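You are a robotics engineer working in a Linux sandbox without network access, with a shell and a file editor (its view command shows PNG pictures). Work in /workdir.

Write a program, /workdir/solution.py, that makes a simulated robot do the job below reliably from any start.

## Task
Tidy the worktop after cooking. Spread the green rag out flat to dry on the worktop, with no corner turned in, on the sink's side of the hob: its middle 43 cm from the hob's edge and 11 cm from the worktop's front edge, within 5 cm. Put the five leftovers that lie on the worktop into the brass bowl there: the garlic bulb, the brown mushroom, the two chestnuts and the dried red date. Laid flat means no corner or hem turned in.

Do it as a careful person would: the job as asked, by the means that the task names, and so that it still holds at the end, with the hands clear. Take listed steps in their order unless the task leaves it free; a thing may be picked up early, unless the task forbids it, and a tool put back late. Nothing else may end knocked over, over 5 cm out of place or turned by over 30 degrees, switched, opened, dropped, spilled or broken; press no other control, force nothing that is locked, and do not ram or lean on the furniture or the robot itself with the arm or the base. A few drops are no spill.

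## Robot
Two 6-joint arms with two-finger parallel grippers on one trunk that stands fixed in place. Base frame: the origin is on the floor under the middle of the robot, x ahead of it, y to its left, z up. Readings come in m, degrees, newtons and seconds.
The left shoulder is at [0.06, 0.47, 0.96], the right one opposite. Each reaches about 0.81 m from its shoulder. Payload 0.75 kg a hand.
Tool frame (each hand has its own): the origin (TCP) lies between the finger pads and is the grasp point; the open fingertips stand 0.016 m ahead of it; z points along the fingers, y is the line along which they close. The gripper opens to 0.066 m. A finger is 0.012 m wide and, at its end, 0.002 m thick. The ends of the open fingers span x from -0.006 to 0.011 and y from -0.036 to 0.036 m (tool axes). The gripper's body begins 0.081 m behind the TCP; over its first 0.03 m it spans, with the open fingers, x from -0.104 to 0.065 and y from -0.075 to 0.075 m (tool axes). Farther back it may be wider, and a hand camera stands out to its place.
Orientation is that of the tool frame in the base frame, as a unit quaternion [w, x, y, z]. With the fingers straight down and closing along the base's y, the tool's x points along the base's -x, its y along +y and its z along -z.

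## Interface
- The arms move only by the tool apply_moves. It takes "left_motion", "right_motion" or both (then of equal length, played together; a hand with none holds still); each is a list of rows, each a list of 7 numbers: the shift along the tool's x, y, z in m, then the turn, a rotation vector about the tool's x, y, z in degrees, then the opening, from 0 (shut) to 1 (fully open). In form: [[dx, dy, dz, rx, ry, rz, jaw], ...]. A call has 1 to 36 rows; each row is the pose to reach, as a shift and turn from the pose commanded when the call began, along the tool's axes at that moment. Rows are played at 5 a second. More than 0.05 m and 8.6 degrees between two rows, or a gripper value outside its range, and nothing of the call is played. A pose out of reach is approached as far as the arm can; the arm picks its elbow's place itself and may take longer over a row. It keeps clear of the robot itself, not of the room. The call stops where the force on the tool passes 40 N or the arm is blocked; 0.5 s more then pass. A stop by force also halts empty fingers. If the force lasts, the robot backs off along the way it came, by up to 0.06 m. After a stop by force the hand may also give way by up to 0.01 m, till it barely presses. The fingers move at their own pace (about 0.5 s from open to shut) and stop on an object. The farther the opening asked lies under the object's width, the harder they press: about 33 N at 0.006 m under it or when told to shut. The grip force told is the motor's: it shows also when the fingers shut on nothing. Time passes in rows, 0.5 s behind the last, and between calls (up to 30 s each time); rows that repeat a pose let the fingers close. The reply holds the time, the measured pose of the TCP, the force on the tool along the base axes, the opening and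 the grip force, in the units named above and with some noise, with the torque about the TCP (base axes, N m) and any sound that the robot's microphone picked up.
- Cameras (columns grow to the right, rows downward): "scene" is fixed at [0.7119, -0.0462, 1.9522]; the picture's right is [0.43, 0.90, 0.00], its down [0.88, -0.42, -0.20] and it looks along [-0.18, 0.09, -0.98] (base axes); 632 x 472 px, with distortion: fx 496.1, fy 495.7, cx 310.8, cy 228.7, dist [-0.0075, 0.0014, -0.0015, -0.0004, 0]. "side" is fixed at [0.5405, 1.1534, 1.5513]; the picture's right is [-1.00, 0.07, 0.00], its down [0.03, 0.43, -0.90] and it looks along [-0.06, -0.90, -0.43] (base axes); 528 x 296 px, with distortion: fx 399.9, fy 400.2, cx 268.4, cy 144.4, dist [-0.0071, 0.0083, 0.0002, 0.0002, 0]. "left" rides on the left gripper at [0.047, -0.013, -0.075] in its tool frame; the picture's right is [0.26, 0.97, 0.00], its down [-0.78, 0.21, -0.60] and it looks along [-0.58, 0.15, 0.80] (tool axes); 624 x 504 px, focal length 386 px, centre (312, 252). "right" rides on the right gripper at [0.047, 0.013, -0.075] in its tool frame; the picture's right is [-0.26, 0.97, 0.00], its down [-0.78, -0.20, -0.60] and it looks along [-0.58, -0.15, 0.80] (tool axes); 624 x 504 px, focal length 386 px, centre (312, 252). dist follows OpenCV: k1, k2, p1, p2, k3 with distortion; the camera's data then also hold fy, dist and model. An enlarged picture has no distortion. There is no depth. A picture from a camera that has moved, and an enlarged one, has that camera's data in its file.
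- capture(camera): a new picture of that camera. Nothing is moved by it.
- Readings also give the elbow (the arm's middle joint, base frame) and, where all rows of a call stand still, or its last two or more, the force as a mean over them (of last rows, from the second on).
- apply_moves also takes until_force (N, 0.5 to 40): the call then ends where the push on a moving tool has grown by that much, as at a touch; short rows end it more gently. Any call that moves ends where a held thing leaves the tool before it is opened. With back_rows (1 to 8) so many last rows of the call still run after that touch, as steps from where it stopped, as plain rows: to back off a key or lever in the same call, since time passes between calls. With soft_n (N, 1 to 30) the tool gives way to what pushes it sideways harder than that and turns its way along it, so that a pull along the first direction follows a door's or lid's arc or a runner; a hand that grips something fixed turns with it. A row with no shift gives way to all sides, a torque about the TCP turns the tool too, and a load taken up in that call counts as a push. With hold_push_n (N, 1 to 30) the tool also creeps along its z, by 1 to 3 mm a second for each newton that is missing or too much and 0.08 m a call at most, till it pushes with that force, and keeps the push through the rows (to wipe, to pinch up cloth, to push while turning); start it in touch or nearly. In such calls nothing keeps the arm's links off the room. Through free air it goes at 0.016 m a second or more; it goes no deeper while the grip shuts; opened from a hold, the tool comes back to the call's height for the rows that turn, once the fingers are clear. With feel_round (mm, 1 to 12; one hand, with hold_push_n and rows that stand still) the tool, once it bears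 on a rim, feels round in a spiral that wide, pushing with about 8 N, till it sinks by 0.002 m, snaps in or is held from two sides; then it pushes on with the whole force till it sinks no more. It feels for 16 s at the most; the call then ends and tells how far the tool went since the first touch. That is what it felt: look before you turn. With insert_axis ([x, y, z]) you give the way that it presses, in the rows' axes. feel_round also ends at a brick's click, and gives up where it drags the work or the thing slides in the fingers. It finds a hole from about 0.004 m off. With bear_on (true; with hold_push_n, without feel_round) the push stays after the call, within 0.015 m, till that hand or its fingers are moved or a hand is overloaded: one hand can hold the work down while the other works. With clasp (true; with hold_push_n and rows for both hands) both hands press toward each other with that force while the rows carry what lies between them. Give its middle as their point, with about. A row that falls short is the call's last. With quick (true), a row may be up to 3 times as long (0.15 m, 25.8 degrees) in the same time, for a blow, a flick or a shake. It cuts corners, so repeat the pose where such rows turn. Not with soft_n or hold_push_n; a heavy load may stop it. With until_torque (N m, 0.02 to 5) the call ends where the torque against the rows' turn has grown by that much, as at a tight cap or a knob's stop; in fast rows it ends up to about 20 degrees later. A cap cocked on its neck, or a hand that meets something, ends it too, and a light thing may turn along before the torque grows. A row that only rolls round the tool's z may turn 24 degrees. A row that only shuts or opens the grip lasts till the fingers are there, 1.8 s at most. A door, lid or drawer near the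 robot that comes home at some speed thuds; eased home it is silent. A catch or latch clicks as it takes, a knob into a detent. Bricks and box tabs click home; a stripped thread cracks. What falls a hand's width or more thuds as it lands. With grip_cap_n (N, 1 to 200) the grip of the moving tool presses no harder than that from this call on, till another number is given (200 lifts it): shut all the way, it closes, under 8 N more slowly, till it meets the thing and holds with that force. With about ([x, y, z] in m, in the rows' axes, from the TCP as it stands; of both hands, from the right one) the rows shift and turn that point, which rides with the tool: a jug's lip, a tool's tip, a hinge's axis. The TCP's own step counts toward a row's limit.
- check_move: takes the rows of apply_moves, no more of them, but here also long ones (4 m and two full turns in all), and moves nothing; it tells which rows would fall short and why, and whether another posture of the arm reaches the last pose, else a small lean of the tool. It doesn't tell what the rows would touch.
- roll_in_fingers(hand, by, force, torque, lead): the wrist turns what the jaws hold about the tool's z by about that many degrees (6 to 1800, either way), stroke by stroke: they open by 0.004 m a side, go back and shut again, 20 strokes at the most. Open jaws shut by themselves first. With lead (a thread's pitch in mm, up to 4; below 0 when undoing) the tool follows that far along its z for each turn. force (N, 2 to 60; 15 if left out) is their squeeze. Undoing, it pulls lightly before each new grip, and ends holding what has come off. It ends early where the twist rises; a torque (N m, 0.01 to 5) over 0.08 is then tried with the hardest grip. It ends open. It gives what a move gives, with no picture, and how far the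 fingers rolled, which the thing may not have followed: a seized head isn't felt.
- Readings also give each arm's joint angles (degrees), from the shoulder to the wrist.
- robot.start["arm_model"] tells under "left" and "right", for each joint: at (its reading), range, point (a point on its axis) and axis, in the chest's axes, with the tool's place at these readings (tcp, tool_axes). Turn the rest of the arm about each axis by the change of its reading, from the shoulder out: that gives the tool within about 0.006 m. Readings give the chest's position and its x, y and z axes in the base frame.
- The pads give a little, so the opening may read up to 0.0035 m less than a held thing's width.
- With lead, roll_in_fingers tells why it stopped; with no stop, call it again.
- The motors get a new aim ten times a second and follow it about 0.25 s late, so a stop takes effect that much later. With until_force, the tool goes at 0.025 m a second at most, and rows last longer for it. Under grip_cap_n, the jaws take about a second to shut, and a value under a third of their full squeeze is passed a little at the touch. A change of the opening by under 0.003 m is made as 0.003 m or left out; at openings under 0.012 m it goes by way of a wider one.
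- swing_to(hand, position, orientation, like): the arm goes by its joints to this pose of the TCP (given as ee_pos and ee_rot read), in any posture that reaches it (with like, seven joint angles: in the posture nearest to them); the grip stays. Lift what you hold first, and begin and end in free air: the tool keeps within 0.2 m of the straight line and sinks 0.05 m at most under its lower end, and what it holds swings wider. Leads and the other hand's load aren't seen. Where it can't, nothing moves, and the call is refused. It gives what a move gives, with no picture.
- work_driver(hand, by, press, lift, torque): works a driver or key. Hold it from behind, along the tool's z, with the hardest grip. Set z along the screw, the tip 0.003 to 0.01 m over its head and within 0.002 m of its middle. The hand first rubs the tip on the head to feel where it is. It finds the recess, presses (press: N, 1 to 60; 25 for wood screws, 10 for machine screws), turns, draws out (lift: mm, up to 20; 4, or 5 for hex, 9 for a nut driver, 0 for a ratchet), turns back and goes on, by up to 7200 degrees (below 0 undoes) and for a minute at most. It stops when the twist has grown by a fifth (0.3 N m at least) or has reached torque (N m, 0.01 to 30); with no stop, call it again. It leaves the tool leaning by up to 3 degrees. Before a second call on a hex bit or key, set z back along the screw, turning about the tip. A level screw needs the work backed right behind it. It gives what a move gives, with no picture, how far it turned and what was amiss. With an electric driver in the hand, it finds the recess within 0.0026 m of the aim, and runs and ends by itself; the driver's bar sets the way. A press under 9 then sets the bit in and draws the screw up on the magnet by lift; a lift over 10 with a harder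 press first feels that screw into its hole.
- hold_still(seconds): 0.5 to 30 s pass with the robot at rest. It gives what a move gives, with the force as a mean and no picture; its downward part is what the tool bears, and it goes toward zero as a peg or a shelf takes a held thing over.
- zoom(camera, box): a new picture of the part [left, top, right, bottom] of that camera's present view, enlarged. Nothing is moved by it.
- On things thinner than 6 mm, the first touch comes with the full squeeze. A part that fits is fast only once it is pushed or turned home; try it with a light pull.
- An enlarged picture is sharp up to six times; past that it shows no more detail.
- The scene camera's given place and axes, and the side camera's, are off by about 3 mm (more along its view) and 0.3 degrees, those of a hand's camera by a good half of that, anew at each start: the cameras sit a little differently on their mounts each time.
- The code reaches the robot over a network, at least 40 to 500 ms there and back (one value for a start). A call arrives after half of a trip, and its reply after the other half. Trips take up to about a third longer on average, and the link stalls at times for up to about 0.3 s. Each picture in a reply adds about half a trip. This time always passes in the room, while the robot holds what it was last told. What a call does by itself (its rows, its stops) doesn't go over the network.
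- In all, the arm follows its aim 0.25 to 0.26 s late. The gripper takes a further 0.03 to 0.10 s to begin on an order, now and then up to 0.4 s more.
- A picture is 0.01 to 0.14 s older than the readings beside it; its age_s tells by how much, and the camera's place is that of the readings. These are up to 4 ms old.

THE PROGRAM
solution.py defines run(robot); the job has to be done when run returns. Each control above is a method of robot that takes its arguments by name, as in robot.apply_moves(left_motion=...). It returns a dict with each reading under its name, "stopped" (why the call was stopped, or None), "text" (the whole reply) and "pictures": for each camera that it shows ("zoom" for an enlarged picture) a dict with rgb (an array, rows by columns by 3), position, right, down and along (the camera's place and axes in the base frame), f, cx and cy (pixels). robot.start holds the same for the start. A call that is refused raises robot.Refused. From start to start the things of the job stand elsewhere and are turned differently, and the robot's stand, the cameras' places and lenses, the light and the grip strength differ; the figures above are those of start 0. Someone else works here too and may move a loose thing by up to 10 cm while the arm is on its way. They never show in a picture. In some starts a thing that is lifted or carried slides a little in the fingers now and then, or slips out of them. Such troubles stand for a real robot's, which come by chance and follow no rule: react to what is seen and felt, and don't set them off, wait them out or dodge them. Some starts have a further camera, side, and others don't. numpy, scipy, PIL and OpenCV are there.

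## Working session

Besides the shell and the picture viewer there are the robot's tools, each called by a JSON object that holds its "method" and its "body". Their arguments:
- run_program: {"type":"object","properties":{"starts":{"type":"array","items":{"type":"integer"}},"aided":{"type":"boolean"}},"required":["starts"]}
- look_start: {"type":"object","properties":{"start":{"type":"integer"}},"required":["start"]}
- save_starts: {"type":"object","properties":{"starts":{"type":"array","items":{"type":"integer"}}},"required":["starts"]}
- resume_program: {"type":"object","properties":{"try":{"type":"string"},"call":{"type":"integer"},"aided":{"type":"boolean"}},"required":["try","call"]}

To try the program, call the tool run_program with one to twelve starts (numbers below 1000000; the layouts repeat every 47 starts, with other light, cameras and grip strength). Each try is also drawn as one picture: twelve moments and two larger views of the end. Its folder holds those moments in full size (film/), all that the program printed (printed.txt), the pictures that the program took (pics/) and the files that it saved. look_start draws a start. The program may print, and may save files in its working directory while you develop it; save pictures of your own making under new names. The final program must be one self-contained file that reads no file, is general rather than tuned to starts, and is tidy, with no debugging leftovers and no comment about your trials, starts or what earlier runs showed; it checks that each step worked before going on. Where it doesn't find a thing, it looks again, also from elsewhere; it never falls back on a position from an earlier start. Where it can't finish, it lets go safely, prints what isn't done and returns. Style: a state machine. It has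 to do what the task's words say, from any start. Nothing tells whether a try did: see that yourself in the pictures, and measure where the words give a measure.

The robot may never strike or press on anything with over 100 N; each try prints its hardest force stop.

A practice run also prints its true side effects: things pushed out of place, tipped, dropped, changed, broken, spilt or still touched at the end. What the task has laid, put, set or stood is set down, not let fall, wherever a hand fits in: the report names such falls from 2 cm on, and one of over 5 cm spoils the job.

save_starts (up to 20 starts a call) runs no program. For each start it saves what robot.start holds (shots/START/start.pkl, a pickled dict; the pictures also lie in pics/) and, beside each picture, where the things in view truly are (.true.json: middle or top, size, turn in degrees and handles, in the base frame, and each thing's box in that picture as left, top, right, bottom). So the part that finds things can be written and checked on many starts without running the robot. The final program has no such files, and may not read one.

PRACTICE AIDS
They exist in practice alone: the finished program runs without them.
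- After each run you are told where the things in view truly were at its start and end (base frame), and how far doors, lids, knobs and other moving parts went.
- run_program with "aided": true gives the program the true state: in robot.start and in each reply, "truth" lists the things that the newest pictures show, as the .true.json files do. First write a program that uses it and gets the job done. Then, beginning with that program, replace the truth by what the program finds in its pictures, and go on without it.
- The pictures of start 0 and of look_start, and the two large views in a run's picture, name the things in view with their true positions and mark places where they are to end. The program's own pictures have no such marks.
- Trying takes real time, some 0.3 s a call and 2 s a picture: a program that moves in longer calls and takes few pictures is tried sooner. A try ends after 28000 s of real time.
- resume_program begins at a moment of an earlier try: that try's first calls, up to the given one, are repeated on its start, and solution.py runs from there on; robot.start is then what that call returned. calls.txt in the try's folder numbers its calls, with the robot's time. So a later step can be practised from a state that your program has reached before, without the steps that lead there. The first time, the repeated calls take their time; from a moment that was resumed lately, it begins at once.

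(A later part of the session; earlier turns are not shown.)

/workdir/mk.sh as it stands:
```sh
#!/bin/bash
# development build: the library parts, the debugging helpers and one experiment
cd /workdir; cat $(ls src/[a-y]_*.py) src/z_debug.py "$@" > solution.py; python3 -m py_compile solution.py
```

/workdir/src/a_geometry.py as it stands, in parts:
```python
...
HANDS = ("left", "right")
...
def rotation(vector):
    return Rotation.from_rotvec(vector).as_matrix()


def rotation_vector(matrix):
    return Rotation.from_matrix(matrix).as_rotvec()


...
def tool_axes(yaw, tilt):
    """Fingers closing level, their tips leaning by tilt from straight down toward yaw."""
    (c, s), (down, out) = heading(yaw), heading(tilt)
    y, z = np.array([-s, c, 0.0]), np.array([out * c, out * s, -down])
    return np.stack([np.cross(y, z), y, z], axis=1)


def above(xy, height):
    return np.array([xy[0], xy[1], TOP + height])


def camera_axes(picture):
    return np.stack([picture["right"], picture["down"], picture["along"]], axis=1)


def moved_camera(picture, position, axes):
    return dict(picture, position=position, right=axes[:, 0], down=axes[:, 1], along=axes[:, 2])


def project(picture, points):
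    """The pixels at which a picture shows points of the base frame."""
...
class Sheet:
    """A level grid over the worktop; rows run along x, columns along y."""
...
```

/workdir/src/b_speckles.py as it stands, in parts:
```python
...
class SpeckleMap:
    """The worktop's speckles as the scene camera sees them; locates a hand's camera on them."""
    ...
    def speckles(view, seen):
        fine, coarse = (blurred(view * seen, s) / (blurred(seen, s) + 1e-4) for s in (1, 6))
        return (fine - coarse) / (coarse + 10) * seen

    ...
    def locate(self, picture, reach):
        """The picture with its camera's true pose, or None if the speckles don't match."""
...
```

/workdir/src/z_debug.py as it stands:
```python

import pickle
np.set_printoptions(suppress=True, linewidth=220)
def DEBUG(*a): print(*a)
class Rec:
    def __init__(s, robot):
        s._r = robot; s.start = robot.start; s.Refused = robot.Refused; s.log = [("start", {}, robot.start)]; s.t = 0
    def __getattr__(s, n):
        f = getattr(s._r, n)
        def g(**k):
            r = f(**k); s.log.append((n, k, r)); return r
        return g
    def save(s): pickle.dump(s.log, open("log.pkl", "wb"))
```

View /workdir/v/a.png

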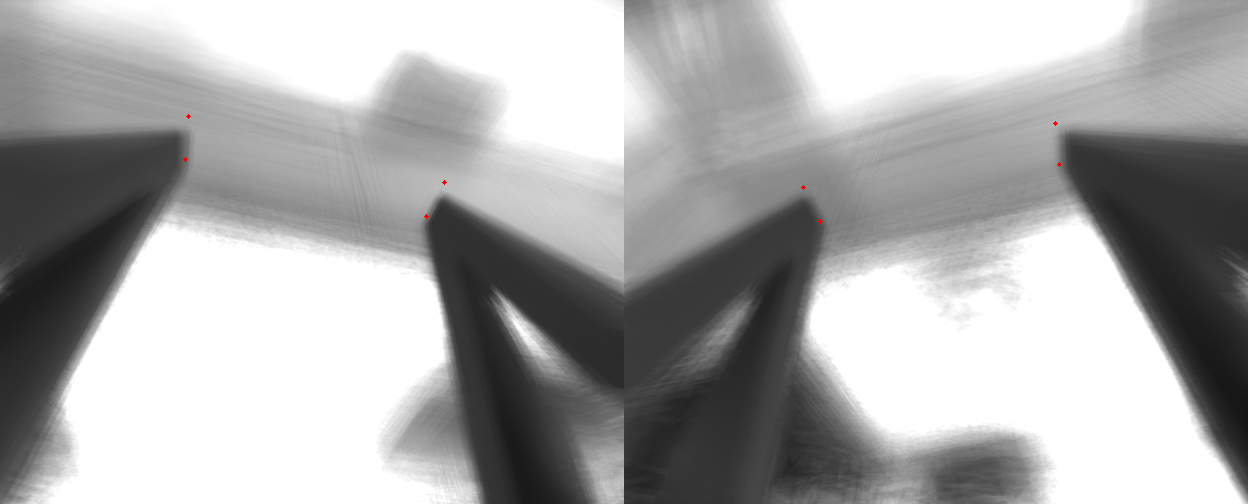

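```bash
cd /workdir; cat > src/c_arm.py <<'E'

# ---------------------------------------------------------------- the arms

JOINTS = [0, 1, 3, 4, 5, 6]
FULL_OPENING = 0.066


class Halted(Exception):
    """A move ended before its last row."""


class Friction:
    """How far each joint's command must lead it: a middle value, and a margin to either side."""

    SAG = np.radians([0, -0.72, 0, 0, 0, 0])
    MARGIN = np.radians([0.22, 1.28, 0.6, 0.25, 0.42, 0.35])

    def __init__(self):
        self.values = np.c_[self.SAG, self.MARGIN]
        self.doubt = np.array([np.diag([np.radians(0.4), 0.25 * m]) ** 2 for m in self.MARGIN])

    def lead(self, ways):
        return self.values[:, 0] + ways * self.values[:, 1]

    def restart(self):
        """The command has been set to the reading."""
        self.values[:, 0] = self.SAG
        self.doubt[:, 0, :] = self.doubt[:, :, 0] = 0
        self.doubt[:, 0, 0] = np.radians(0.2) ** 2

    def learn(self, ways, travel, lag):
        for joint, way in enumerate(ways):
            beyond = lag[joint] - self.values[joint, 0]
            if way * travel[joint] < np.radians(0.5):
                way = np.sign(beyond)
                if abs(beyond) < self.values[joint, 1]:
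                    continue
            effect = np.array([1.0, way])
            doubt = self.doubt[joint] + np.diag(np.radians([0.06, 0.03]) ** 2)
            gain = doubt @ effect / (effect @ doubt @ effect + np.radians(0.17) ** 2)
            self.values[joint] += gain * (lag[joint] - effect @ self.values[joint])
            self.doubt[joint] = doubt - np.outer(gain, effect @ doubt)
        self.values[:, 1] = np.clip(self.values[:, 1], 0.2 * self.MARGIN, 2 * self.MARGIN)


class Arm:
    """One arm, moved in true poses: it allows for its joints' friction and their misreading."""

    def __init__(self, robot, hand):
        self.robot, self.hand = robot, hand
        model, chest = robot.start["arm_model"][hand], np.array(robot.start["chest position"])
        self.rest = np.radians(model["at"])[JOINTS]
        self.pivots = np.array(model["point"])[JOINTS] + chest
        self.axes = np.array(model["axis"])[JOINTS]
        self.axes /= np.linalg.norm(self.axes, axis=1, keepdims=True)
        self.rest_place = np.array(model["tcp"]) + chest
        self.rest_axes = Rotation.from_matrix(np.transpose(model["tool_axes"])).as_matrix()
        self.shoulder = self.pivots[1]
        self.friction, self.lag = Friction(), np.zeros(6)
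        # What the reading misses: six joint angles and a shift, with their covariance.
        self.error = np.zeros(9)
        self.doubt = np.diag(np.r_[np.radians([0.5, 0.7, 0.7, 4, 3, 3]), [0.005] * 3] ** 2)
        self.jaw = FULL_OPENING
        place, axes = self.read(robot.start)
        camera = robot.start["pictures"][hand]
        self.mount, self.aim = axes.T @ (camera["position"] - place), axes.T @ camera_axes(camera)
        self.sighted_at = self.angles

    def forward(self, angles):
        """The tool's place, its axes and the Jacobian at these joint angles."""
        turn, shift, axes, pivots = np.eye(3), np.zeros(3), [], []
        for joint, axis, pivot in zip(rotation(self.axes * (angles - self.rest)[:, None]), self.axes, self.pivots):
            axes.append(turn @ axis)
            pivots.append(turn @ pivot + shift)
            shift, turn = shift + turn @ (pivot - joint @ pivot), turn @ joint
        place = turn @ self.rest_place + shift
        return place, turn @ self.rest_axes, np.c_[np.cross(axes, place - np.array(pivots)), axes].T

    def inverse(self, place, axes, angles):
        for _ in range(30):
            at, turned, jacobian = self.forward(angles)
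            miss = np.r_[place - at, rotation_vector(axes @ turned.T)]
            if np.abs(miss).max() < 1e-5:
                break
            step = np.linalg.solve(jacobian.T @ jacobian + 1e-5 * np.eye(6), jacobian.T @ miss)
            angles = angles + step * min(1.0, 0.3 / np.abs(step).max())
            angles[2] = max(angles[2], np.radians(12))
        return angles

    def read(self, reply):
        w, x, y, z = reply[self.hand + "_ee_rot"]
        pose = np.array(reply[self.hand + "_ee_pos"]), Rotation.from_quat([x, y, z, w]).as_matrix()
        self.angles = self.inverse(*pose, np.radians(reply[self.hand + "_joint angles"])[JOINTS])
        self.opening = reply[self.hand + "_opening"]
        self.reply = reply
        return pose

    @property
    def pose(self):
        place, axes, _ = self.forward(self.angles + self.error[:6])
        return place + self.error[6:], axes

    def pose_behind(self, picture):
        axes = Rotation.from_matrix(camera_axes(picture) @ self.aim.T).as_matrix()
        return picture["position"] - axes @ self.mount, axes

    def look(self, speckles):
        """Corrects the arm's pose from its camera; gives the picture and whether that worked."""
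        picture = self.robot.capture(camera=self.hand)["pictures"][self.hand]
        angles = self.inverse(*self.pose_behind(picture), self.angles)
        self.lag, self.angles = self.lag - (angles - self.angles), angles
        place, axes = self.pose
        expected = moved_camera(picture, place + axes @ self.mount, axes @ self.aim)
        for reach in (18, 50):
            found = speckles.locate(expected, reach)
            if found is not None:
                DEBUG("look", self.hand, self.pose_behind(found)[0].round(4), "surprise mm", ((self.pose_behind(found)[0] - place) * 1000).round(1), "deg", np.degrees(axes.T @ rotation_vector(self.pose_behind(found)[1] @ axes.T)).round(1))
                self.correct(*self.pose_behind(found))
                return found, True
        DEBUG("look", self.hand, "FAILED")
        return expected, False

    def correct(self, true_place, true_axes):
        """A Kalman update of the reading's error."""
        drift = 0.3 + min(1.0, np.linalg.norm(self.angles - self.sighted_at))
        self.doubt += np.diag((drift * np.r_[np.radians([0.1, 0.1, 0.1, 0.6, 0.4, 0.4]), [0.001] * 3]) ** 2)
        noise = np.diag(np.r_[[0.0002] * 3, [0.001] * 3] ** 2)
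        before = self.error
        for _ in range(3):
            place, axes, jacobian = self.forward(self.angles + self.error[:6])
            effect = np.c_[jacobian, np.eye(6, 3)]
            miss = np.r_[true_place - place - self.error[6:], rotation_vector(true_axes @ axes.T)]
            gain = self.doubt @ effect.T @ np.linalg.inv(effect @ self.doubt @ effect.T + noise)
            self.error = before + gain @ (miss + effect @ (self.error - before))
        self.doubt = self.doubt - gain @ effect @ self.doubt
        self.sighted_at = self.angles

    def course(self, poses, pace):
        """Readings of the joints along straight lines through true poses, one for each row."""
        (place, axes), angles, course = self.pose, self.angles + self.error[:6], []
        for goal, goal_axes in poses:
            turn = rotation_vector(goal_axes @ axes.T)
            rows = int(np.ceil(max(np.linalg.norm(goal - place) / pace, np.linalg.norm(turn) / np.radians(6), 1e-3)))
            for part in np.arange(1, rows + 1) / rows:
                angles = self.inverse(place + part * (goal - place) - self.error[6:], rotation(part * turn) @ axes, angles)
                course.append(angles - self.error[:6])
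            place, axes = goal, goal_axes
        return course

    def move(self, *poses, pace=0.03, jaw=None, touching=False):
        """Goes through true poses, pace metres a row, with the fingers told to open by jaw."""
        self.jaw = self.jaw if jaw is None else jaw
        course = self.course(poses, pace)
        while course:
            course = self.play(course, touching)

    def play(self, course, touching):
        """Plays as much of a course as fits in one call, and gives the rest."""
        reached, lag, ways = self.angles, self.lag, np.zeros(6)
        commands = [reached + lag]
        while course and len(commands) < 30:
            angles, course = course[0], course[1:]
            moving = np.abs(angles - reached) > np.radians(0.06)
            ways = np.where(moving, np.sign(angles - reached), ways)
            lag = np.where(moving, self.friction.lead(ways), lag)
            reached = np.where(moving, angles, reached)
            (a, a_axes, _), (b, b_axes, _) = self.forward(commands[-1]), self.forward(reached + lag)
            size = max(np.linalg.norm(b - a) / 0.046, np.linalg.norm(rotation_vector(b_axes @ a_axes.T)) / np.radians(8))
            commands += list(np.linspace(commands[-1], reached + lag, int(size) + 2)[1:])
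        place, axes, _ = self.forward(commands[0])
        rows = [[*(axes.T @ (to - place)), *np.degrees(rotation_vector(axes.T @ to_axes))]
                for to, to_axes, _ in map(self.forward, commands[1:] + commands[-1:])]
        before = self.angles
        self.send(rows, commands[-1])
        DEBUG("move", self.hand, len(rows), "t", self.reply["t"], "miss mm", ((self.forward(self.angles)[0] - self.forward(angles)[0]) * 1000).round(1), "ways", ways.astype(int), "lag", np.degrees(self.lag).round(2), "F", self.reply[self.hand + "_wrist_force"], "jaw", self.opening, self.reply[self.hand + "_finger_force"])
        if not touching:
            self.friction.learn(ways, self.angles - before, self.lag)
        return course

    def grip(self, jaw, rows=3, **options):
        self.jaw = jaw
        self.send([[0.0] * 6] * rows, self.angles + self.lag, **options)
        DEBUG("grip", self.hand, jaw, "t", self.reply["t"], "jaw", self.opening, self.reply[self.hand + "_finger_force"])

    def send(self, rows, command, **options):
        jaw = float(np.clip(self.jaw / FULL_OPENING, 0, 1))
        motion = [[*map(float, row), jaw] for row in rows]
        self.read(self.robot.apply_moves(**{self.hand + "_motion": motion}, **options))
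        if self.reply["stopped"]:
            DEBUG("STOPPED", self.reply["text"])
            self.lag = np.zeros(6)
            self.friction.restart()
            raise Halted(self.reply["stopped"])
        self.lag = command - self.angles

E
cat > exp/e3.py <<'E'
def zoom_tile(robot,pic,lo,hi):
    uv=project(pic,[above((x,y),0) for x in (lo[0],hi[0]) for y in (lo[1],hi[1])])
    h,w=pic['rgb'].shape[:2]
    a=np.clip(uv.min(0),0,[w,h]);b=np.clip(uv.max(0),0,[w,h])
    return robot.zoom(camera='scene',box=[int(a[0]),int(a[1]),int(b[0]),int(b[1])])['pictures']['zoom']
def truth(r,name): return [t for t in r['truth'] if name in t['name']]
def run(robot):
    robot=Rec(robot)
    try: go(robot)
    finally: robot.save()
def go(robot):
    off=np.array(truth(robot.start,'worktop')[0]['top'][:2])-[0.64,-0.1]
    sheet=Sheet(off+(0.43,-0.42),off+(0.85,0.46))
    A={h:Arm(robot,h) for h in HANDS}
    for h,s in (('left',1),('right',-1)): A[h].move((np.array([0.25,0.25*s,1.08]),tool_axes(-30*s,0)))
    pic=robot.capture(camera='scene')['pictures']['scene']
    pics=[pic]+[zoom_tile(robot,pic,off+(0.45,y),off+(0.75,y+0.29)) for y in (-0.39,-0.13,0.13)]
    M=SpeckleMap(sheet,pics)
    for h,s,names in (('left',1,['mush','chest']),('right',-1,['garlic','juj','brass'])):
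        a=A[h];a.look(M)
        for n in names:
            c=np.array(truth(robot.start,n)[-1]['centre']);d=c-a.shoulder;yaw=np.degrees(np.arctan2(d[1],d[0]))
            for tilt in range(10,50,2):
                R=tool_axes(yaw,tilt)
                if np.linalg.norm(c-0.21*R[:,2]-a.shoulder)<0.59: break
            far=c-R[:,2]*0.09/np.cos(np.radians(tilt))
            a.move((far,R),jaw=0.066)
            if n!='brass':
                a.move((c-R[:,2]*0.06,R),pace=0.012)
            a.look(M)
            robot.capture(camera='scene')
            a.move((far,R))
        a.move((np.array([0.25,0.25*s,1.08]),tool_axes(-30*s,0)))
E
./mk.sh exp/e3.py
```

```text
(no output)
```

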